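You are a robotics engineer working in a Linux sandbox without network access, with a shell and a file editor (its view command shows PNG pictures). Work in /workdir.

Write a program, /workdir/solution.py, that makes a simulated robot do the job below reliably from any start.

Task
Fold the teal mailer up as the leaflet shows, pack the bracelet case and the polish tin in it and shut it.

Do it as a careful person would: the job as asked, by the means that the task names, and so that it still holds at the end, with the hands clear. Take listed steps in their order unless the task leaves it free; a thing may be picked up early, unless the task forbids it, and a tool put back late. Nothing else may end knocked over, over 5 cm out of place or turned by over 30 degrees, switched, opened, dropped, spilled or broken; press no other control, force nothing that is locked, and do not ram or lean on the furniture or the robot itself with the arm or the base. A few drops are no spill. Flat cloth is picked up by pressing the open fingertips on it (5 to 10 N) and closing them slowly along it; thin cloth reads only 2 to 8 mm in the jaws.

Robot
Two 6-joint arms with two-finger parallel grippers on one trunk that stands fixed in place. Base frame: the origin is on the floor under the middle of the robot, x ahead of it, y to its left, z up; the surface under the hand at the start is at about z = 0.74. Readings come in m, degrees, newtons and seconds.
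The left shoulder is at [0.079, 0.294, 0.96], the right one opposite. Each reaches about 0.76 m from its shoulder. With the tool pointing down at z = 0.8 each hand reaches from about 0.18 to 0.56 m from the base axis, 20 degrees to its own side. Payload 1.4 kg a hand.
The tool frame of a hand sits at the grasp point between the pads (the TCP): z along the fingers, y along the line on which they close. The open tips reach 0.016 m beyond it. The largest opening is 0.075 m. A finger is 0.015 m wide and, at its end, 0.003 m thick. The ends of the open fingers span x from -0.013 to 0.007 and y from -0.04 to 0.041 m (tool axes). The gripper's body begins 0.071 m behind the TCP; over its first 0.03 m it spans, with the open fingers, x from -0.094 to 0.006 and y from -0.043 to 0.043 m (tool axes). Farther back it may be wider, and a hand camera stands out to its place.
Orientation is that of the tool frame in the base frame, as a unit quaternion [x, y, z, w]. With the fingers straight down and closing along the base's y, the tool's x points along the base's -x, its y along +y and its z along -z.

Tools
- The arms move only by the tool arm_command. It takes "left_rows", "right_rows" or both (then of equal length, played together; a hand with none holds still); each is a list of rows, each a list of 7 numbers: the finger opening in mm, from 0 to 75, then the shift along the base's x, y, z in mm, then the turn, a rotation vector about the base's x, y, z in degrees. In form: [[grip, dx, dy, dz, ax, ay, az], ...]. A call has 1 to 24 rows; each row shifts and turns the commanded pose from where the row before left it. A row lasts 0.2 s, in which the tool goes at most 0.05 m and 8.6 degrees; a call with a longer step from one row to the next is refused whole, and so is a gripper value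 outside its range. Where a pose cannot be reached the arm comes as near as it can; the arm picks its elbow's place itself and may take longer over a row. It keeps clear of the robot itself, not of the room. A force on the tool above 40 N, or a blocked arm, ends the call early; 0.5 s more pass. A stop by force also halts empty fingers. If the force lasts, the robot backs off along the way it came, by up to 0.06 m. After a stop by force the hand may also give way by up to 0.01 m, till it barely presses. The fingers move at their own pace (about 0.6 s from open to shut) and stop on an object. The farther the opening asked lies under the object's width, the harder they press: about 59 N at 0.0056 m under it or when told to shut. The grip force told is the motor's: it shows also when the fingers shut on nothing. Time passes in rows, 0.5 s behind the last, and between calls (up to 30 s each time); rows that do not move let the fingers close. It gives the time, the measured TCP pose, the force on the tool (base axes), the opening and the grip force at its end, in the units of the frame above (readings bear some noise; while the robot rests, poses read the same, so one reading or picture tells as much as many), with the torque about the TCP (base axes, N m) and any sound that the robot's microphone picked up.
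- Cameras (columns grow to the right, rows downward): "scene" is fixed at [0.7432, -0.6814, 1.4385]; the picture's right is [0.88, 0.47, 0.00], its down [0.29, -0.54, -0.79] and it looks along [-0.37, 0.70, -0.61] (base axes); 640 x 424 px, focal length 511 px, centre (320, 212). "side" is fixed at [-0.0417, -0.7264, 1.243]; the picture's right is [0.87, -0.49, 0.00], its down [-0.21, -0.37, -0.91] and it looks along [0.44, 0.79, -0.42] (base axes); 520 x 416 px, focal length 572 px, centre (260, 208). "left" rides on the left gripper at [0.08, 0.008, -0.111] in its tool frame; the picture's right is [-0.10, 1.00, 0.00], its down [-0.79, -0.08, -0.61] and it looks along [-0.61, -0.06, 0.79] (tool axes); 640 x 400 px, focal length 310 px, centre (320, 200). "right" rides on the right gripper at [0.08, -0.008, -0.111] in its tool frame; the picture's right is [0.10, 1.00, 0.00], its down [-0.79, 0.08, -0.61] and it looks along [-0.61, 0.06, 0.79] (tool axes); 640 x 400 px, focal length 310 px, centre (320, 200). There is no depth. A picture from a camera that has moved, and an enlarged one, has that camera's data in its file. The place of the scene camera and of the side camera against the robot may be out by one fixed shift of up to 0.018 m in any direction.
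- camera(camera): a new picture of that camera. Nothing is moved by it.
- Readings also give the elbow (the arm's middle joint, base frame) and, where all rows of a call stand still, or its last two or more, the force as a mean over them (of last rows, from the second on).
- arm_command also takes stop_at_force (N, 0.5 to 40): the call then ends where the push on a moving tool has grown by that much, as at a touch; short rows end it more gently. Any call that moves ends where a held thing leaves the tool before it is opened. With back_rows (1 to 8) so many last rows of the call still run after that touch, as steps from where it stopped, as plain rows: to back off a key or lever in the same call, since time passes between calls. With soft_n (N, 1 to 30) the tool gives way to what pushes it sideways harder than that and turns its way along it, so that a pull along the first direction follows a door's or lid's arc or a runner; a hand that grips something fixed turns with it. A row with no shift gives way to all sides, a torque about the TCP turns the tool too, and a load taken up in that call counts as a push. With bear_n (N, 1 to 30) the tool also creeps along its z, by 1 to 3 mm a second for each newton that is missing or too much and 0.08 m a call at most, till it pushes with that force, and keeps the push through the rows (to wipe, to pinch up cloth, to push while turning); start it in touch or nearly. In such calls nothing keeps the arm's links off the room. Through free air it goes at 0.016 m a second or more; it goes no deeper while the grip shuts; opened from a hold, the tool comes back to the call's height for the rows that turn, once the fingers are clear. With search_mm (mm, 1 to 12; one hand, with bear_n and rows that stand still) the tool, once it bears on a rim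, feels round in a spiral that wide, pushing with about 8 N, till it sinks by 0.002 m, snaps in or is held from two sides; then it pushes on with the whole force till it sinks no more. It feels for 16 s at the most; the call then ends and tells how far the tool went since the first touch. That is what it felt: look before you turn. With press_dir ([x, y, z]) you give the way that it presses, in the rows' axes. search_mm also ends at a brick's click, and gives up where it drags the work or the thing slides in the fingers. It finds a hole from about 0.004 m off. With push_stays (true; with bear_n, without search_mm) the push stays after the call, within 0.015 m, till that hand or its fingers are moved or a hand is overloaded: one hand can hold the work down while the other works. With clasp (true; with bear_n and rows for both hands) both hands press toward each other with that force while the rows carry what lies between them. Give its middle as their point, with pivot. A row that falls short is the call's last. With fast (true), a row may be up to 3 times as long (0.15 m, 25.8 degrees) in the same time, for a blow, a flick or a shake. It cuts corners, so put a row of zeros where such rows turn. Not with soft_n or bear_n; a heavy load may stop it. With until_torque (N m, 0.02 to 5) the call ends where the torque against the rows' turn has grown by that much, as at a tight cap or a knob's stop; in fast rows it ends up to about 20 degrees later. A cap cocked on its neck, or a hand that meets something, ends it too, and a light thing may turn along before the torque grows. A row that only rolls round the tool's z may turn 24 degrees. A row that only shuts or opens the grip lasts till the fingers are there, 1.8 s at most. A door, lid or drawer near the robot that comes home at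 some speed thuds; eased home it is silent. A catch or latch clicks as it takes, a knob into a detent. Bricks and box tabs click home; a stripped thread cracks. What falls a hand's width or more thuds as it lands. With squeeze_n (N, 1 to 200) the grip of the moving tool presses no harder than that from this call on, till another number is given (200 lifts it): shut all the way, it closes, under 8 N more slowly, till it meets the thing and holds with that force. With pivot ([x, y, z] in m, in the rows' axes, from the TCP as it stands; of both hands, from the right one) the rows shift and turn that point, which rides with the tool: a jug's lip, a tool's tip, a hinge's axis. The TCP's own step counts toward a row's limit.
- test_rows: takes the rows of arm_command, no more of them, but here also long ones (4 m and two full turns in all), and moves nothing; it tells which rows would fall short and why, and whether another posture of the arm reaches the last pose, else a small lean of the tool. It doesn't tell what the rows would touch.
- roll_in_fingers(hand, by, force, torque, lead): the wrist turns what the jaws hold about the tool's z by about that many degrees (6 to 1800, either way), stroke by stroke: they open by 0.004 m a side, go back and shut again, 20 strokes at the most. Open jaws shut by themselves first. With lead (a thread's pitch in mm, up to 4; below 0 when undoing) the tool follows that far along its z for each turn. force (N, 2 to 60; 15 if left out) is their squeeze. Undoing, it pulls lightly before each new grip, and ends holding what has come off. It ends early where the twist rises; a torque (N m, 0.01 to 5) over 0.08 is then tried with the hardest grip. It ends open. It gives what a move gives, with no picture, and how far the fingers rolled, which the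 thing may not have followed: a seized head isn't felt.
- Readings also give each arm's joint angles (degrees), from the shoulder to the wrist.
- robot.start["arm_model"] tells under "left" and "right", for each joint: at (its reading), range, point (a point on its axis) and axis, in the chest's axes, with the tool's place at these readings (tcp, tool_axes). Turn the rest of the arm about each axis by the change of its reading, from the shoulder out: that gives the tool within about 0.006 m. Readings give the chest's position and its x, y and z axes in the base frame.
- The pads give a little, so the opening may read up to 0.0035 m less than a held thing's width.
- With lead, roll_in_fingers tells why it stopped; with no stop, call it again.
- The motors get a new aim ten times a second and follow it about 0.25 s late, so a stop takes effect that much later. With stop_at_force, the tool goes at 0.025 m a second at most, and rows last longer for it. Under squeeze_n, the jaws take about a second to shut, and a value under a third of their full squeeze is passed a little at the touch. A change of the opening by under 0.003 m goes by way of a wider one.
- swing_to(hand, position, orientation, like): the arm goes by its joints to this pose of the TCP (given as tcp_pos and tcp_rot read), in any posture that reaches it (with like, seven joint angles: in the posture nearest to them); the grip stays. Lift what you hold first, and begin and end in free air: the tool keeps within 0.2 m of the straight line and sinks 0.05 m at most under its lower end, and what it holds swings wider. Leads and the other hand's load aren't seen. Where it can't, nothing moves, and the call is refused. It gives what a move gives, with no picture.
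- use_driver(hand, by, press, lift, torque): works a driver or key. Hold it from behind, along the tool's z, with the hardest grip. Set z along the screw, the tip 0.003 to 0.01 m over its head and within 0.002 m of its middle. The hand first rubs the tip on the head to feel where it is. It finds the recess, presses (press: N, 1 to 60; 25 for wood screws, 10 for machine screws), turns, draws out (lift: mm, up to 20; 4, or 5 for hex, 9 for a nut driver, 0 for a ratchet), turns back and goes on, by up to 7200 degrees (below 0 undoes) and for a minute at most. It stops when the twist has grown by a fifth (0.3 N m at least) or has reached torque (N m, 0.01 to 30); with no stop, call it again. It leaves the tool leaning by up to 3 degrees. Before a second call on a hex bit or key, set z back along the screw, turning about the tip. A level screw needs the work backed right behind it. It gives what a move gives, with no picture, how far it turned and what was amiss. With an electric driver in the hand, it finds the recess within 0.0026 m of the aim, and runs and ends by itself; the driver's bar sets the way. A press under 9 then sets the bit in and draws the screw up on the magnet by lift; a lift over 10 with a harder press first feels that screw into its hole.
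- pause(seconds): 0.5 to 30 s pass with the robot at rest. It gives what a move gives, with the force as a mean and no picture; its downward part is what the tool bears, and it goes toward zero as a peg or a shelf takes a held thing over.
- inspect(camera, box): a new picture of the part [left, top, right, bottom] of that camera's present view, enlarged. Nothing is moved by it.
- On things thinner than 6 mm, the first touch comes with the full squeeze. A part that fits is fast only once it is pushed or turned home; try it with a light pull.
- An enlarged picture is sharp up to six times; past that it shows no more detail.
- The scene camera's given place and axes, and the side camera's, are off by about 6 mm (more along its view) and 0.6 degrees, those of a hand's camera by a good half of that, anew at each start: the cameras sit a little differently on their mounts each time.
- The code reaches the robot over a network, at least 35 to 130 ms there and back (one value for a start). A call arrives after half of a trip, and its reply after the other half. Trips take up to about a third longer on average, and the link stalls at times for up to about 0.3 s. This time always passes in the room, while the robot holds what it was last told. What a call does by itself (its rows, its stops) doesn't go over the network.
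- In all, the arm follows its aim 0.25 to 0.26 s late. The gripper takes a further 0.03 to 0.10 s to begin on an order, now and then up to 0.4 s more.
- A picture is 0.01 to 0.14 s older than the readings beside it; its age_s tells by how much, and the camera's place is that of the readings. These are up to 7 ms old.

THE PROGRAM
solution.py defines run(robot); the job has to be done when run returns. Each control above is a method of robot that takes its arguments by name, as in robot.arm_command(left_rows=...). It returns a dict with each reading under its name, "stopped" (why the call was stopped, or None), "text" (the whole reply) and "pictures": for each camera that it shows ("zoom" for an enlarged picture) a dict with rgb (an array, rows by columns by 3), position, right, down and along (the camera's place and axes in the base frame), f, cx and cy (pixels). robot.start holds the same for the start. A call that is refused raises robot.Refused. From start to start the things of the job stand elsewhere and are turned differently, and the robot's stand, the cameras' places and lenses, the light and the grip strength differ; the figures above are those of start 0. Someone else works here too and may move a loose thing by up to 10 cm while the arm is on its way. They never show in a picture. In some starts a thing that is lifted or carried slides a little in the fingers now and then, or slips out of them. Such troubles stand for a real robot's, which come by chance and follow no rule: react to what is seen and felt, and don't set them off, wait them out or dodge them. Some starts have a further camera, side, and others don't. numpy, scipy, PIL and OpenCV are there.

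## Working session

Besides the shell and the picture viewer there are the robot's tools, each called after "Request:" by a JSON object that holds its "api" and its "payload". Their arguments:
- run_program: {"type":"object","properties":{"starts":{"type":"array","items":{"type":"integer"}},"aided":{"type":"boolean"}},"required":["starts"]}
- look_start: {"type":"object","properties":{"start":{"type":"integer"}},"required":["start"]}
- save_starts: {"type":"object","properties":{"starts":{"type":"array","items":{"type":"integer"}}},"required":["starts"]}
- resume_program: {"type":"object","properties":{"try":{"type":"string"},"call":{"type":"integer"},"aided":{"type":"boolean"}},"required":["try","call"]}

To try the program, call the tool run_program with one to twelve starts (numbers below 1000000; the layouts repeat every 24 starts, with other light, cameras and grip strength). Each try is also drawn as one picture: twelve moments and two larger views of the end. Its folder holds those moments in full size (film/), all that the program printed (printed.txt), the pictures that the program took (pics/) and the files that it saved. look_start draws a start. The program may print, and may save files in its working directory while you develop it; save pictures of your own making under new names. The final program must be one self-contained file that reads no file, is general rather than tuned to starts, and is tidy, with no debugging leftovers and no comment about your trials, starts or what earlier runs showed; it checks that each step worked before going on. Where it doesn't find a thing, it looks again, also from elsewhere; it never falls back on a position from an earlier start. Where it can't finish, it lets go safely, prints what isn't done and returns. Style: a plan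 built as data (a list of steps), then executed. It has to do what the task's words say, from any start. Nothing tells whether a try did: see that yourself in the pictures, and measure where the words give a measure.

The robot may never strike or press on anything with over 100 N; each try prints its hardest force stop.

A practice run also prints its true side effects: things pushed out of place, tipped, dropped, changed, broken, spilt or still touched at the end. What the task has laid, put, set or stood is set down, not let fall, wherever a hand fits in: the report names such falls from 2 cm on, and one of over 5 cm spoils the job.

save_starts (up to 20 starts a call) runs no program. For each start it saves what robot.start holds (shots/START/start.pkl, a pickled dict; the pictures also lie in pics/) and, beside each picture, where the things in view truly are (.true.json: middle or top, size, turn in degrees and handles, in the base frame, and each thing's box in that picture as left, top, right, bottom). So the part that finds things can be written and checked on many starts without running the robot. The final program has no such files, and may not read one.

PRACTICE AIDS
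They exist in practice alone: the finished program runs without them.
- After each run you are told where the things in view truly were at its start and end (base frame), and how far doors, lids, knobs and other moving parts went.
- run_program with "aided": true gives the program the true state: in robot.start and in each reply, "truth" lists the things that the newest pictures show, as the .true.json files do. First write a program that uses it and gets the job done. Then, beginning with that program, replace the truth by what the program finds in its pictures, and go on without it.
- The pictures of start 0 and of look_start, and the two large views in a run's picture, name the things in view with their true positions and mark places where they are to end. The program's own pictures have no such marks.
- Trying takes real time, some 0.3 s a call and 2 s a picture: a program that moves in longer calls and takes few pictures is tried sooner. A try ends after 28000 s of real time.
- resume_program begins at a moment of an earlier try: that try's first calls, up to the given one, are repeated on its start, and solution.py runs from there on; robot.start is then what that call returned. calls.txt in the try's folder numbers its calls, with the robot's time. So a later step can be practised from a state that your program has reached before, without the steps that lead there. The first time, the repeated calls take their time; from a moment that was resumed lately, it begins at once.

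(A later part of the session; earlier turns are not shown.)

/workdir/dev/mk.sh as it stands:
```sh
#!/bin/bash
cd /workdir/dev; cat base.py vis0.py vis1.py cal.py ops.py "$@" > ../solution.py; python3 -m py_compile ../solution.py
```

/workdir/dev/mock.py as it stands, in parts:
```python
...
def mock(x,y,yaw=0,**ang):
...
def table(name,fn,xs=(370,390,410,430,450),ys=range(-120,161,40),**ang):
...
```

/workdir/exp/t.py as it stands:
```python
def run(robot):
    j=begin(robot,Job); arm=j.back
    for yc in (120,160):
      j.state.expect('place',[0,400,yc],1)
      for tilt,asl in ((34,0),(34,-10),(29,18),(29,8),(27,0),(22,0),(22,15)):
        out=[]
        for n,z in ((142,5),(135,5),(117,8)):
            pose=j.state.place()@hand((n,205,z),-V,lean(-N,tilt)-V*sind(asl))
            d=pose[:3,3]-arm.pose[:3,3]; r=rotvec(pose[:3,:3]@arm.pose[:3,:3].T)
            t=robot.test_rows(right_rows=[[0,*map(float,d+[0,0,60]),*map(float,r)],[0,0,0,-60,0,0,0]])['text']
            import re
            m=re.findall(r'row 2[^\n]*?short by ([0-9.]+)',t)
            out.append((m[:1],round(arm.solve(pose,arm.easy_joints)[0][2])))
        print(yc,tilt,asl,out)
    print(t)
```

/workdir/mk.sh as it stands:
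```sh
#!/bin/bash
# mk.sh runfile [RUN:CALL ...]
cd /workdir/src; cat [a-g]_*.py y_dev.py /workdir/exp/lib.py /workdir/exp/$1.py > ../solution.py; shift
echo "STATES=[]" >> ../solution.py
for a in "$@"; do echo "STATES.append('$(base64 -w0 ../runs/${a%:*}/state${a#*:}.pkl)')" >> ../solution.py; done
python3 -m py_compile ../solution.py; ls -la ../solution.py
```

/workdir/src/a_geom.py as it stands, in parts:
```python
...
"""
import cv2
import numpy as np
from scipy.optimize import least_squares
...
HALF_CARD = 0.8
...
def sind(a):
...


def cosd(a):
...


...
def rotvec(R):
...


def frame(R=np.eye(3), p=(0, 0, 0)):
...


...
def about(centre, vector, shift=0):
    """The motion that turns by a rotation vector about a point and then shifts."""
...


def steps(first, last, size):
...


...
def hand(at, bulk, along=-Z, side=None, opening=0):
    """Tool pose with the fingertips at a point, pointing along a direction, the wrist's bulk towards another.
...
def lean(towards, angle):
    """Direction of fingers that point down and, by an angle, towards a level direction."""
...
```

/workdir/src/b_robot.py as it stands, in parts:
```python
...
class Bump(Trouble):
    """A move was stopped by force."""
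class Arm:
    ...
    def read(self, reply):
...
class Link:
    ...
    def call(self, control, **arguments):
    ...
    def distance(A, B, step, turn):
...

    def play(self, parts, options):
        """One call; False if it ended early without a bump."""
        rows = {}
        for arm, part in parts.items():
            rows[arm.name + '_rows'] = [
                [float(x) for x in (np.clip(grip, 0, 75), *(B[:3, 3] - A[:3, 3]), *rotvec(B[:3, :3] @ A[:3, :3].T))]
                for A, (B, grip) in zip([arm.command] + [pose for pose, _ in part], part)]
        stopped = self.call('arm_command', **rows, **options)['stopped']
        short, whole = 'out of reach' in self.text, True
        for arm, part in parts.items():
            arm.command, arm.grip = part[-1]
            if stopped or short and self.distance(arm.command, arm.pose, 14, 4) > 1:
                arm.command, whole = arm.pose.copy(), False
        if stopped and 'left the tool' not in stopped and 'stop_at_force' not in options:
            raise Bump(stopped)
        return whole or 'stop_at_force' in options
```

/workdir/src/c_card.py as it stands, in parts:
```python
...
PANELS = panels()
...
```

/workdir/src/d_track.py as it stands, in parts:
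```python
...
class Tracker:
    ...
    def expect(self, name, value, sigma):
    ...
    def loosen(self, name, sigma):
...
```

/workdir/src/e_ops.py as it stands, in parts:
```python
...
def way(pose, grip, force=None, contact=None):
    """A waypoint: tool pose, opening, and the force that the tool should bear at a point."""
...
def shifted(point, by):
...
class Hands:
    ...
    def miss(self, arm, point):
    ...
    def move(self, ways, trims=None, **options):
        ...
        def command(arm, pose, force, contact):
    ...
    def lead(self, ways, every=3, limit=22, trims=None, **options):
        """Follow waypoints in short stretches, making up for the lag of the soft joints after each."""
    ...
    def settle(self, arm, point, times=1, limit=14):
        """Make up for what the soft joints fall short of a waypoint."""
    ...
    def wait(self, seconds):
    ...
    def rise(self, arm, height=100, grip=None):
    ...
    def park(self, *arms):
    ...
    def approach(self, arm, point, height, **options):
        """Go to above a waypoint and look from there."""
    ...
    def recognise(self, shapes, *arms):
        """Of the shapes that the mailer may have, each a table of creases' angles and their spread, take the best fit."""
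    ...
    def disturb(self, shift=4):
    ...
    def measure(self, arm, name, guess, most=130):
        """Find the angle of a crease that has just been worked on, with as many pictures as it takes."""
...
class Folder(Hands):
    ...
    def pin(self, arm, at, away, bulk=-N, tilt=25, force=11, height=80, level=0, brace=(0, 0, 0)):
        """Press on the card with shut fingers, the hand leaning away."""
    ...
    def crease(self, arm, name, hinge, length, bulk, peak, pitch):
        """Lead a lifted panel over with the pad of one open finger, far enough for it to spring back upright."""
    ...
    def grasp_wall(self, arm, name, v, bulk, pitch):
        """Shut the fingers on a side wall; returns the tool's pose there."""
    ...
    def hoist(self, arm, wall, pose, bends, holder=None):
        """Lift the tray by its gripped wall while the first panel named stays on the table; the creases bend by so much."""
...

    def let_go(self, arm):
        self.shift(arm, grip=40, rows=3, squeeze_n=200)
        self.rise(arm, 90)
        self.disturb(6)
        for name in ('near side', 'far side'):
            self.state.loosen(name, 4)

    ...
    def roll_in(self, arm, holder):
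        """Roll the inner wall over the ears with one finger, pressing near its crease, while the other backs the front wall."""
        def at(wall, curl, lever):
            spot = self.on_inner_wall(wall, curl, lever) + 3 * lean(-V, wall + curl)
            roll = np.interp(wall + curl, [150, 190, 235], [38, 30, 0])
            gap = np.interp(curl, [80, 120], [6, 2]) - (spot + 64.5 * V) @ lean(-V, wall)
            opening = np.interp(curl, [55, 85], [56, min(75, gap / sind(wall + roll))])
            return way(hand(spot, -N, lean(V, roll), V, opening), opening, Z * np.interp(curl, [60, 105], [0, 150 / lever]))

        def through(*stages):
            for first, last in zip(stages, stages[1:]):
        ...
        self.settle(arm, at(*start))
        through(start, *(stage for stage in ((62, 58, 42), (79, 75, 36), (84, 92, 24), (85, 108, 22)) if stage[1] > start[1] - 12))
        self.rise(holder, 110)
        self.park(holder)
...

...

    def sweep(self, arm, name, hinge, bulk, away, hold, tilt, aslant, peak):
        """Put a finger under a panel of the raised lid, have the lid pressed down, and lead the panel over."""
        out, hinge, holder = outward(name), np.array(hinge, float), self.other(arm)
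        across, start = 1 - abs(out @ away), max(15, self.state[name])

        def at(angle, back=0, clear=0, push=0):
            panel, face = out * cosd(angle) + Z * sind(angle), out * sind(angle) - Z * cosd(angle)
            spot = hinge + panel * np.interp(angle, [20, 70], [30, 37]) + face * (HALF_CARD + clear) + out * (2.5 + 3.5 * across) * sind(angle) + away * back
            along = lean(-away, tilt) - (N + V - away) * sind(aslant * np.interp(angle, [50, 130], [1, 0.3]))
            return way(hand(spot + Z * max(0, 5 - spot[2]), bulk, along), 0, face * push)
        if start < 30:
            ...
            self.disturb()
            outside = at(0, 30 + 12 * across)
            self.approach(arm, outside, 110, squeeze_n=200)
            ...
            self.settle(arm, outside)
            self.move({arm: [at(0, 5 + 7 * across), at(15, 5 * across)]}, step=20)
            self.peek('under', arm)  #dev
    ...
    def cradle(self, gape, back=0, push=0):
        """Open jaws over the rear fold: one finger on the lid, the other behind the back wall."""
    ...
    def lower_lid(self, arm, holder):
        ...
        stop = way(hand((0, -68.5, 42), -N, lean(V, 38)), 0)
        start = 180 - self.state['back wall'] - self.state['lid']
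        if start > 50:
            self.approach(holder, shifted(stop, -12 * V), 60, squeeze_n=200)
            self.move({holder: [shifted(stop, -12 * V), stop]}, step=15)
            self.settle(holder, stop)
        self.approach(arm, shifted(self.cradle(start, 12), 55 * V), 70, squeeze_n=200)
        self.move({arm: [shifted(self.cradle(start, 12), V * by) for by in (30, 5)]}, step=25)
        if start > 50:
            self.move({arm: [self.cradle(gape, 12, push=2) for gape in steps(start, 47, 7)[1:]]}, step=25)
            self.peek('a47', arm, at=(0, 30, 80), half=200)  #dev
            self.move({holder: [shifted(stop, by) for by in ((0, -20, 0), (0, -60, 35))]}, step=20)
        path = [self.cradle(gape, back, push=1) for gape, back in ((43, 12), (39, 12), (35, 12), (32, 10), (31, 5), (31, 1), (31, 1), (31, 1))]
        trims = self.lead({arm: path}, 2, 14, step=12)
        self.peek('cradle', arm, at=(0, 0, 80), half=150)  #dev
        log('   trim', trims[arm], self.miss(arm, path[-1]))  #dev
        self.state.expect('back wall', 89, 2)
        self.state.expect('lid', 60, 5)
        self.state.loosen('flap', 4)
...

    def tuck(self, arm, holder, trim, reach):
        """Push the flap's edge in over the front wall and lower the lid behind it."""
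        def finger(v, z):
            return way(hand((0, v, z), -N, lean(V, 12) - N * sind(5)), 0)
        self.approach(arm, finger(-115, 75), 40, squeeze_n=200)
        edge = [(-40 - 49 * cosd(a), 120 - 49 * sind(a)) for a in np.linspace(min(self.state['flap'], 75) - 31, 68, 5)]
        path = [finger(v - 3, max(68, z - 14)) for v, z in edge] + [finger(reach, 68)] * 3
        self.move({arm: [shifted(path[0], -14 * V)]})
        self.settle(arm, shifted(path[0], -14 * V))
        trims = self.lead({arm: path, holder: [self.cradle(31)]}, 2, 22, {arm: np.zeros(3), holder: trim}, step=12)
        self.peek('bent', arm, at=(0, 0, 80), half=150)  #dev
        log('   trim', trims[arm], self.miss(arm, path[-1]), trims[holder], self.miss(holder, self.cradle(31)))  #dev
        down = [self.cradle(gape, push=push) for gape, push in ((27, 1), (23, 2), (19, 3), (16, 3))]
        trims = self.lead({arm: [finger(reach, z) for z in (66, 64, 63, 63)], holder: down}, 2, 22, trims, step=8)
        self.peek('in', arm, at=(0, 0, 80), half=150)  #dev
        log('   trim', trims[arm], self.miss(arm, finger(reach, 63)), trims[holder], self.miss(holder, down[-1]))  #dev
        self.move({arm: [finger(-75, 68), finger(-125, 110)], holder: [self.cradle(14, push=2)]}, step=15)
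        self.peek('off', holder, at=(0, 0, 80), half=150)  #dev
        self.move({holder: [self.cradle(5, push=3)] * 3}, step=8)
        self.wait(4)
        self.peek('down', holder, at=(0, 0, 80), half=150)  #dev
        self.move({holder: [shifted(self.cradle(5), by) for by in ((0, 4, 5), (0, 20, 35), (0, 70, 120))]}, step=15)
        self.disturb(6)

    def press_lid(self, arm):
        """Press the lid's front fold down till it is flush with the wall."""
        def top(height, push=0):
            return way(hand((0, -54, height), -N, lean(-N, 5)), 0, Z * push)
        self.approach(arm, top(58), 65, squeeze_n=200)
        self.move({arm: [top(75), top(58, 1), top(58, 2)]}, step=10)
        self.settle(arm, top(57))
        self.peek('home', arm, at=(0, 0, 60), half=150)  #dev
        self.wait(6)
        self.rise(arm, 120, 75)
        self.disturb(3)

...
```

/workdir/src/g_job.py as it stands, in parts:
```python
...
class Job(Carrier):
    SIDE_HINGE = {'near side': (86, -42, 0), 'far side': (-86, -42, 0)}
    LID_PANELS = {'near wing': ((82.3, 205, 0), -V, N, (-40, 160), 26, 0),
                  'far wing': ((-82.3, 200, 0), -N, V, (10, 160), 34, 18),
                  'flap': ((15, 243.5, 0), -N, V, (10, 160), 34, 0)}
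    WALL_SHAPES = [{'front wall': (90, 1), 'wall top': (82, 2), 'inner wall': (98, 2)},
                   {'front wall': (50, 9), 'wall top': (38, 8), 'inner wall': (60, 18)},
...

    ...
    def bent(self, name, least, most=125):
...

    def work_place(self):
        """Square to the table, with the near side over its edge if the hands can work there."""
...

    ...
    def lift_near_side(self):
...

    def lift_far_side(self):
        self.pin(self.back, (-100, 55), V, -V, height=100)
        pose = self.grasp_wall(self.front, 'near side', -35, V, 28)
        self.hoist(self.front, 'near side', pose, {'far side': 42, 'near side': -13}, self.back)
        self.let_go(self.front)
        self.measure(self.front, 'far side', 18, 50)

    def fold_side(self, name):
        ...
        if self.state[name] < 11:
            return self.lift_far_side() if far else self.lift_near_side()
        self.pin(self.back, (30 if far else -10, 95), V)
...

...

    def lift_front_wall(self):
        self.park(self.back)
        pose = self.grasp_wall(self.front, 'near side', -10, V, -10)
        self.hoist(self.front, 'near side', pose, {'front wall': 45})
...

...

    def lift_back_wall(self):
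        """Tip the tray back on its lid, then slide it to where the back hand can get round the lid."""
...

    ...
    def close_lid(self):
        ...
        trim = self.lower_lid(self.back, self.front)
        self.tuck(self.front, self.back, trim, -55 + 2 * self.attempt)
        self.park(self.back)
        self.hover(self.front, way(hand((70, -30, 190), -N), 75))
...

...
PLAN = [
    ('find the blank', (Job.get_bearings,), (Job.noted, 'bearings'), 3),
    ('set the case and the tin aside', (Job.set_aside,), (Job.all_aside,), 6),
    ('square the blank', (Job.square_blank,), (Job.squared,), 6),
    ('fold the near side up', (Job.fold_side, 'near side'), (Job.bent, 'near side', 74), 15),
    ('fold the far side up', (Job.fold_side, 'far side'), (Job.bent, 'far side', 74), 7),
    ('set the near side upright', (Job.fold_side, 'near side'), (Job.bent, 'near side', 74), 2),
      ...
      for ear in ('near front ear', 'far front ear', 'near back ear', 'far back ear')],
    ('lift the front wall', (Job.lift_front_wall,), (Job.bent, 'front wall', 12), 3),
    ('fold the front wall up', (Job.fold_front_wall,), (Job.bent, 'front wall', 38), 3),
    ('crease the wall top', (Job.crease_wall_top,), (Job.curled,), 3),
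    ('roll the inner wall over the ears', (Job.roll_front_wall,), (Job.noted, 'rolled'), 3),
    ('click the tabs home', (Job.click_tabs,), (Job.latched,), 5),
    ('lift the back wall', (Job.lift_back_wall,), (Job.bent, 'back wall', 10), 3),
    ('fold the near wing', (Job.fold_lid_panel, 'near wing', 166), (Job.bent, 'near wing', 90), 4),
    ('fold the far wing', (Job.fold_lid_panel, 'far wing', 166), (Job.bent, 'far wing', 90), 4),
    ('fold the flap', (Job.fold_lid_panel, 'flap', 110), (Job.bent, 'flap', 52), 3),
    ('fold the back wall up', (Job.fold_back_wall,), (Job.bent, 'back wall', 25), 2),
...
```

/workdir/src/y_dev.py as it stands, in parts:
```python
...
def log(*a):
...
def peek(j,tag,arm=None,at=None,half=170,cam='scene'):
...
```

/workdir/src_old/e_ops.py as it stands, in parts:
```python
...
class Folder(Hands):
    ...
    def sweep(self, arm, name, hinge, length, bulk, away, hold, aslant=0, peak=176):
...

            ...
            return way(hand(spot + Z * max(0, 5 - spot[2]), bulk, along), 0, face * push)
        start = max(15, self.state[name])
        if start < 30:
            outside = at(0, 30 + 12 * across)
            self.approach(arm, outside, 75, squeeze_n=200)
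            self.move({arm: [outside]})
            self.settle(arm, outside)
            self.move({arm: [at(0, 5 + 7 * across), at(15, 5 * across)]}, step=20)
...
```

```bash
cd /workdir; cp -r src src_bak_073; python3 - <<'EOF'
import re
def sub(f,a,b):
    s=open(f).read(); assert s.count(a)==1,(f,a,s.count(a)); open(f,'w').write(s.replace(a,b))
sub('src/a_geom.py','import cv2\n','import re\n\nimport cv2\n')
s=open('src/b_robot.py').read()
i=s.index("    def play(self, parts, options):")
s=s[:i]+'''    def play(self, parts, options):
        """One call; False if it ended early without a bump."""
        rows, lags = {}, {arm: frame(p=arm.command[:3, 3] - arm.pose[:3, 3]) for arm in parts}
        for arm, part in parts.items():
            rows[arm.name + '_rows'] = [
                [float(x) for x in (np.clip(grip, 0, 75), *(B[:3, 3] - A[:3, 3]), *rotvec(B[:3, :3] @ A[:3, :3].T))]
                for A, (B, grip) in zip([arm.command] + [pose for pose, _ in part], part)]
        stopped = self.call('arm_command', **rows, **options)['stopped']
        short = dict(re.findall(r'(left|right) hand out of reach[^:]*: row (\\d+)', self.text))
        count = max(map(len, parts.values()))
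        played = min(map(int, short.values()), default=count)
        for arm, part in parts.items():
            arm.command, arm.grip = part[played - 1]
            if arm.name in short:
                arm.command = min(arm.pose.copy(), lags[arm] @ arm.pose, key=lambda pose: self.distance(pose, arm.command, 1, 90))
        if not stopped:
            return played == count
        for arm in self.arms.values():
            arm.command = arm.pose.copy()
        if 'left the tool' not in stopped and 'stop_at_force' not in options:
            raise Bump(stopped)
        return 'stop_at_force' in options

'''
open('src/b_robot.py','w').write(s)

E='src/e_ops.py'
sub(E,'''    def let_go(self, arm):''','''    def straighten(self, arm, name):
        """Hold a side wall that has sagged a little beyond upright."""
        pose = self.grasp_wall(arm, name, -10, V, 20)
        _, hinge, axis, _ = PANELS[name]
        point = way(about(hinge, axis * 4) @ pose, 0)
        self.move({arm: [way(pose, 0), point]})
        self.wait(3)
        self.peek('straight', arm)  #dev
        self.let_go(arm)
        self.measure(arm, name, 87)

    def let_go(self, arm):''')
sub(E,'''            gap = np.interp(curl, [80, 120], [6, 2]) - (spot + 64.5 * V) @ lean(-V, wall)
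            opening = np.interp(curl, [55, 85], [56, min(75, gap / sind(wall + roll))])
            return way(hand(spot, -N, lean(V, roll), V, opening), opening, Z * np.interp(curl, [60, 105], [0, 150 / lever]))''',
'''            gap = 1.5 - (spot + 64.5 * V) @ lean(-V, wall)
            opening = np.interp(wall + curl, [130, 155], [58, min(75, gap / sind(wall + roll))])
            return way(hand(spot, -N, lean(V, roll), V, opening), opening, Z * np.interp(curl, [75, 105], [0, 150 / lever]))''')
sub(E,'''        through(start, *(stage for stage in ((62, 58, 42), (79, 75, 36), (84, 92, 24), (85, 108, 22)) if stage[1] > start[1] - 12))
''','''        through(start, (58, max(start[1], 70), 44), (72, 86, 44), (90, 72, 44))
        self.settle(arm, at(90, 72, 44))
        self.peek('upright', arm)  #dev
        through((90, 72, 44), (88, 92, 26), (85, 108, 22))
''')
sub(E,"""        across, start = 1 - abs(out @ away), max(15, self.state[name])

        def at(angle, back=0, clear=0, push=0):
            panel, face = out * cosd(angle) + Z * sind(angle), out * sind(angle) - Z * cosd(angle)
            spot = hinge + panel * np.interp(angle, [20, 70], [30, 37]) + face * (HALF_CARD + clear) + out * (2.5 + 3.5 * across) * sind(angle) + away * back
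            along = lean(-away, tilt) - (N + V - away) * sind(aslant * np.interp(angle, [50, 130], [1, 0.3]))
            return way(hand(spot + Z * max(0, 5 - spot[2]), bulk, along), 0, face * push)""","""        start = max(15, self.state[name])

        def at(angle, back=0, clear=0, push=0):
            panel, face = out * cosd(angle) + Z * sind(angle), out * sind(angle) - Z * cosd(angle)
            spot = hinge + panel * np.interp(angle, [20, 70], [30, 37]) + face * (HALF_CARD + clear) + out * (2.5 * sind(angle) + back)
            return way(hand(spot + Z * max(0, 5 - spot[2]), bulk, lean(-out, tilt)), 0, face * push)""")
sub(E,"def sweep(self, arm, name, hinge, bulk, away, hold, tilt, aslant, peak):","def sweep(self, arm, name, hinge, bulk, hold, tilt, peak):")
sub(E,"outside = at(0, 30 + 12 * across)","outside = at(0, 30)")
sub(E,"[at(0, 5 + 7 * across), at(15, 5 * across)]","[at(0, 5), at(15)]")
s=open(E).read()
i=s.index("        if start > 50:\n            self.move({arm: [self.cradle(gape, 12, push=2)"); j=s.index("        self.peek('cradle'")
s=s[:i]+'''        self.move({arm: [self.cradle(gape, 12, push=2) for gape in steps(start, 47, 7)[1:]]}, step=25)
        self.peek('a47', arm, at=(0, 30, 80), half=200)  #dev
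        path = [self.cradle(gape, back, push=1) for gape, back in ((43, 12), (39, 12), (35, 12), (32, 10), (31, 5), (31, 1), (31, 1), (31, 1))]
        if self.state['lid'] > 25:
            self.lead({arm: path}, 2, 14, step=12)
            path = path[-2:]
        self.move({holder: [shifted(stop, by) for by in ((0, -20, 0), (0, -60, 25))]}, step=20)
        trims = self.lead({arm: path}, 2, 14, step=12)
'''+s[j:]
s=s.replace('''        start = 180 - self.state['back wall'] - self.state['lid']
        if start > 50:
            self.approach(holder, shifted(stop, -12 * V), 60, squeeze_n=200)
            self.move({holder: [shifted(stop, -12 * V), stop]}, step=15)
            self.settle(holder, stop)
''','''        start = max(47, 180 - self.state['back wall'] - self.state['lid'])
        self.approach(holder, shifted(stop, -12 * V), 60, squeeze_n=200)
        self.move({holder: [shifted(stop, -12 * V), stop]}, step=15)
        self.settle(holder, stop)
''')
i=s.index("    def tuck(self"); j=s.index("    def press_lid(self")
s=s[:i]+'''    def tuck(self, arm, holder, trim, reach):
        """Push the flap's edge in over the front wall and lower the lid behind it; tells whether the flap stays in."""
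        def finger(v, z, push=0):
            return way(hand((0, v, z), -N, lean(V, 12) - N * sind(5)), 0, -(V + 0.7 * Z) * push)
        self.approach(arm, finger(-115, 75), 40, squeeze_n=200)
        edge = [(-40 - 49 * cosd(a), 120 - 49 * sind(a)) for a in np.linspace(min(self.state['flap'], 75) - 31, 68, 5)]
        path = [finger(v - 3, max(68, z - 14)) for v, z in edge] + [finger(reach, 68)] * 3
        self.move({arm: [shifted(path[0], -14 * V)]})
        self.settle(arm, shifted(path[0], -14 * V))
        trims = self.lead({arm: path, holder: [self.cradle(31)]}, 2, 22, {arm: np.zeros(3), holder: trim}, step=12)
        self.peek('bent', arm, at=(0, 0, 80), half=150)  #dev
        log('   trim', trims[arm], self.miss(arm, path[-1]), trims[holder], self.miss(holder, self.cradle(31)))  #dev
        for gape, push in ((27, 3), (23, 5), (20, 7), (18, 8), (17, 9), (17, 10), (17, 11)):
            trims = self.lead({arm: [finger(reach, 66, 2)], holder: [self.cradle(gape, push=push)]}, 1, 24, trims, step=8)
            self.peek('in%d' % push, arm, at=(0, 0, 80), half=150)  #dev
            log('   trim', trims[arm], self.miss(arm, finger(reach, 66)), trims[holder], self.miss(holder, self.cradle(18)))  #dev
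            if self.miss(holder, self.cradle(18))[2] > -1:
                break
        self.move({arm: [finger(-70, 70), finger(-125, 110)], holder: [self.cradle(13, push=5)]}, step=15)
        self.settle(holder, self.cradle(13))
        self.peek('off', holder, at=(0, 0, 80), half=150)  #dev
        self.disturb(6)
        self.recognise([{'lid': (77, 4), 'flap': (flap, 4)} for flap in (99, 60)], arm)
        return self.state['flap'] > 80

    def bear_down(self, arm):
        """Press the cradled lid down, and take the hand off it."""
        self.lead({arm: [self.cradle(gape, push=5) for gape in (9, 5, 4)]}, 1, 12, step=8)
        self.wait(4)
        self.peek('down', arm, at=(0, 0, 80), half=150)  #dev
        self.move({arm: [shifted(self.cradle(5), by) for by in ((0, 4, 5), (0, 20, 35), (0, 70, 120))]}, step=15)
        self.disturb(6)

'''+s[j:]
open(E,'w').write(s)

G='src/g_job.py'
s=open(G).read()
i=s.index("    LID_PANELS"); j=s.index("    WALL_SHAPES")
s=s[:i]+"""    LID_PANELS = {'near wing': ((82.3, 205, 0), -V, (-15, 152), 26), 'flap': ((15, 243.5, 0), -N, (10, 160), 34)}
"""+s[j:]
open(G,'w').write(s)
sub(G,'''    def lift_far_side(self):
        self.pin(self.back, (-100, 55), V, -V, height=100)
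        pose = self.grasp_wall(self.front, 'near side', -35, V, 28)
        self.hoist(self.front, 'near side', pose, {'far side': 42, 'near side': -13}, self.back)
        self.let_go(self.front)
        self.measure(self.front, 'far side', 18, 50)
''','''    def lift_far_panel(self, name):
        """Hold the far side or wing on the table and lift the blank by its near side."""
        self.pin(self.back, (-100, 55) if name == 'far side' else (-97, 190), V, -V, height=100)
        pose = self.grasp_wall(self.front, 'near side', -35, V, 28)
        self.hoist(self.front, 'near side', pose, {name: 42, 'near side': -13}, self.back)
        self.let_go(self.front)
        self.state.loosen('far wing' if name == 'far side' else 'far side', 5)
        self.measure(self.front if name == 'far side' else self.back, name, 18, 50)
''')
sub(G,"return self.lift_far_side() if far else self.lift_near_side()","return self.lift_far_panel(name) if far else self.lift_near_side()")
sub(G,'''    def lift_front_wall(self):
        self.park(self.back)
''','''    def straighten_side(self, name):
        self.park(self.back)
        self.straighten(self.front, name)

    def lift_front_wall(self):
        self.park(self.back)
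''')
sub(G,'''    def lift_back_wall(self):''','''    def fold_far_wing(self):
        self.pin(self.front, (30, 148), -V, tilt=35, height=120)
        self.crease(self.back, 'far wing', (-82.3, 203, 0), 51.7, -V, 174 + 3 * self.attempt, 30)
        self.rise(self.front, 120)
        self.park(self.back)

    def lift_back_wall(self):''')
sub(G,'''    def work_place(self):''','''    def upright(self, name):
        return self.bent(name, 84 - 3 * self.attempt)

    def work_place(self):''')
sub(G,'''        self.tuck(self.front, self.back, trim, -55 + 2 * self.attempt)
''','''        for reach in (-52, -49, -47):
            if self.tuck(self.front, self.back, trim, reach):
                break
            self.move({self.back: [self.cradle(31)]}, {self.back: trim}, step=12)
            self.state.expect('lid', 60, 4)
        self.bear_down(self.back)
''')
sub(G,'''    ('fold the far side up',''','''    ('lift the far wing', (Job.lift_far_panel, 'far wing'), (Job.bent, 'far wing', 13), 3),
    ('fold the far side up',''')
sub(G,'''    ('lift the front wall', (Job.lift_front_wall,), (Job.bent, 'front wall', 12), 3),
''','''    ('lift the front wall', (Job.lift_front_wall,), (Job.bent, 'front wall', 12), 3),
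    *[(f'straighten the {side}', (Job.straighten_side, side), (Job.upright, side), 3) for side in ('far side', 'near side')],
''')
sub(G,'''    ('lift the back wall', (Job.lift_back_wall,), (Job.bent, 'back wall', 10), 3),
''','''    ('fold the far wing', (Job.fold_far_wing,), (Job.bent, 'far wing', 88), 5),
    ('lift the back wall', (Job.lift_back_wall,), (Job.bent, 'back wall', 10), 3),
''')
sub(G,'''    ('fold the far wing', (Job.fold_lid_panel, 'far wing', 166), (Job.bent, 'far wing', 90), 4),
''','')
EOF
cat > dev/m6.py <<'EOF'
exec(open('/workdir/dev/mock.py').read())
xs=(375,395,415,435); ys=range(5,66,30)
table('liftw',lambda j:j.lift_far_panel('far wing'),xs=xs,ys=ys,near_side=84)
table('lifts',lambda j:j.lift_far_panel('far side'),xs=xs,ys=ys,near_side=84)
for n in ('far side','near side'): table('straight '+n,lambda j:j.straighten_side(n),xs=xs,ys=ys,near_side=78,far_side=76)
table('fw',lambda j:j.fold_far_wing(),xs=xs+(455,),ys=range(-25,96,30),far_wing=19)
table('roll',lambda j:j.roll_in(j.front,j.back),xs=xs,ys=ys,front_wall=42,wall_top=50)
for i,p in enumerate(PLAN): print(i,p[0],end='; ')
EOF
python3 dev/m6.py; grep -n "def loosen" -A8 src/d_track.py;  grep -n "def expect" -A8 src/d_track.py; grep -n "DOUBT" src/d_track.py
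```

```text
liftw y= [5, 35, 65]
   375    7       6       2l3 
   395    2l4     2l4     1l4 
   415   -2l4    -2l4    -3l4 
   435  -10l4    -8l4    -8l4 
lifts y= [5, 35, 65]
   375    6       5       2l3 
   395    1l4     1l4     0l4 
   415   -3l4    -3l4    -6r3 
   435  -11l4   -22r3   -99rX 
straight far side y= [5, 35, 65]
   375   18      18      18   
   395   15      18      18   
   415    0l3    12      18   
   435  -99lX    -5l3     6   
straight near side y= [5, 35, 65]
   375   18      15      10   
   395   18      18      14   
   415   18      18      18   
   435   18      18      18   
fw y= [-25, 5, 35, 65, 95]
   375   18      18      18      18      18   
   395   18      18      18      18      18   
   415   18      18      18      18      18   
   435    8      18      18      18      18   
   455   -8l3    10      17      15      11   
roll y= [5, 35, 65]
   375    9       9       9   
   395    9       9       9   
   415    9       9       9   
   435    9       9       9   
0 find the blank; 1 set the case and the tin aside; 2 square the blank; 3 fold the near side up; 4 lift the far wing; 5 fold the far side up; 6 set the near side upright; 7 fold the near front ear in; 8 fold the far front ear in; 9 fold the near back ear in; 10 fold the far back ear in; 11 lift the front wall; 12 straighten the far side; 13 straighten the near side; 14 fold the front wall up; 15 crease the wall top; 16 roll the inner wall over the ears; 17 click the tabs home; 18 fold the far wing; 19 lift the back wall; 20 fold the near wing; 21 fold the flap; 22 fold the back wall up; 23 pack the bracelet case; 24 pack the polish tin; 25 lead the lid over and tuck the flap in; 26 press the lid shut; 35:    def loosen(self, name, sigma):
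36-        self.P[self.at[name], self.at[name]] += np.square(sigma)
37-
38-    def place(self, values=None):
39-        """The mailer's frame in the base frame; it is left-handed if the lid lies to the robot's left."""
40-        yaw, x, y = self['place'] if values is None else values
41-        return frame(rot(yaw * Z), (x, y, TABLE + HALF_CARD)) @ np.diag([-1, -self.mirror[1, 1], 1, 1])
42-
43-    def slack(self, arm):
29:    def expect(self, name, value, sigma):
30-        at = self.at[name]
31-        self.x[at] = value
32-        self.P[at, :] = self.P[:, at] = 0
33-        self.P[at, at] = np.square(sigma)
34-
35-    def loosen(self, name, sigma):
36-        self.P[self.at[name], self.at[name]] += np.square(sigma)
37-
9:    DOUBT = 15
100:        doubtful = CARD.carries[[self.sigma(name) > self.DOUBT for name in CREASES]].any(0)
```

```bash
cd /workdir; sed -i "s/pose = self.grasp_wall(arm, name, -10, V, 20)/pose = self.grasp_wall(arm, name, -10, V, 27)/" src/e_ops.py
./mk.sh b; ls -l --time-style=full-iso runs/073_start*/log.txt | cut -c30-
```

```text
-rw-r--r-- 1 agent agent 103711 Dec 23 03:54 ../solution.py
1 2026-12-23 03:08:24.585662562 +0000 runs/073_start15/log.txt
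1 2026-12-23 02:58:06.813690306 +0000 runs/073_start18/log.txt
3 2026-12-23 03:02:08.813679438 +0000 runs/073_start19/log.txt
2 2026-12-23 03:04:20.997673501 +0000 runs/073_start2/log.txt
6 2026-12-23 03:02:02.273679731 +0000 runs/073_start21/log.txt
7 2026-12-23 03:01:56.801679977 +0000 runs/073_start3/log.txt
```

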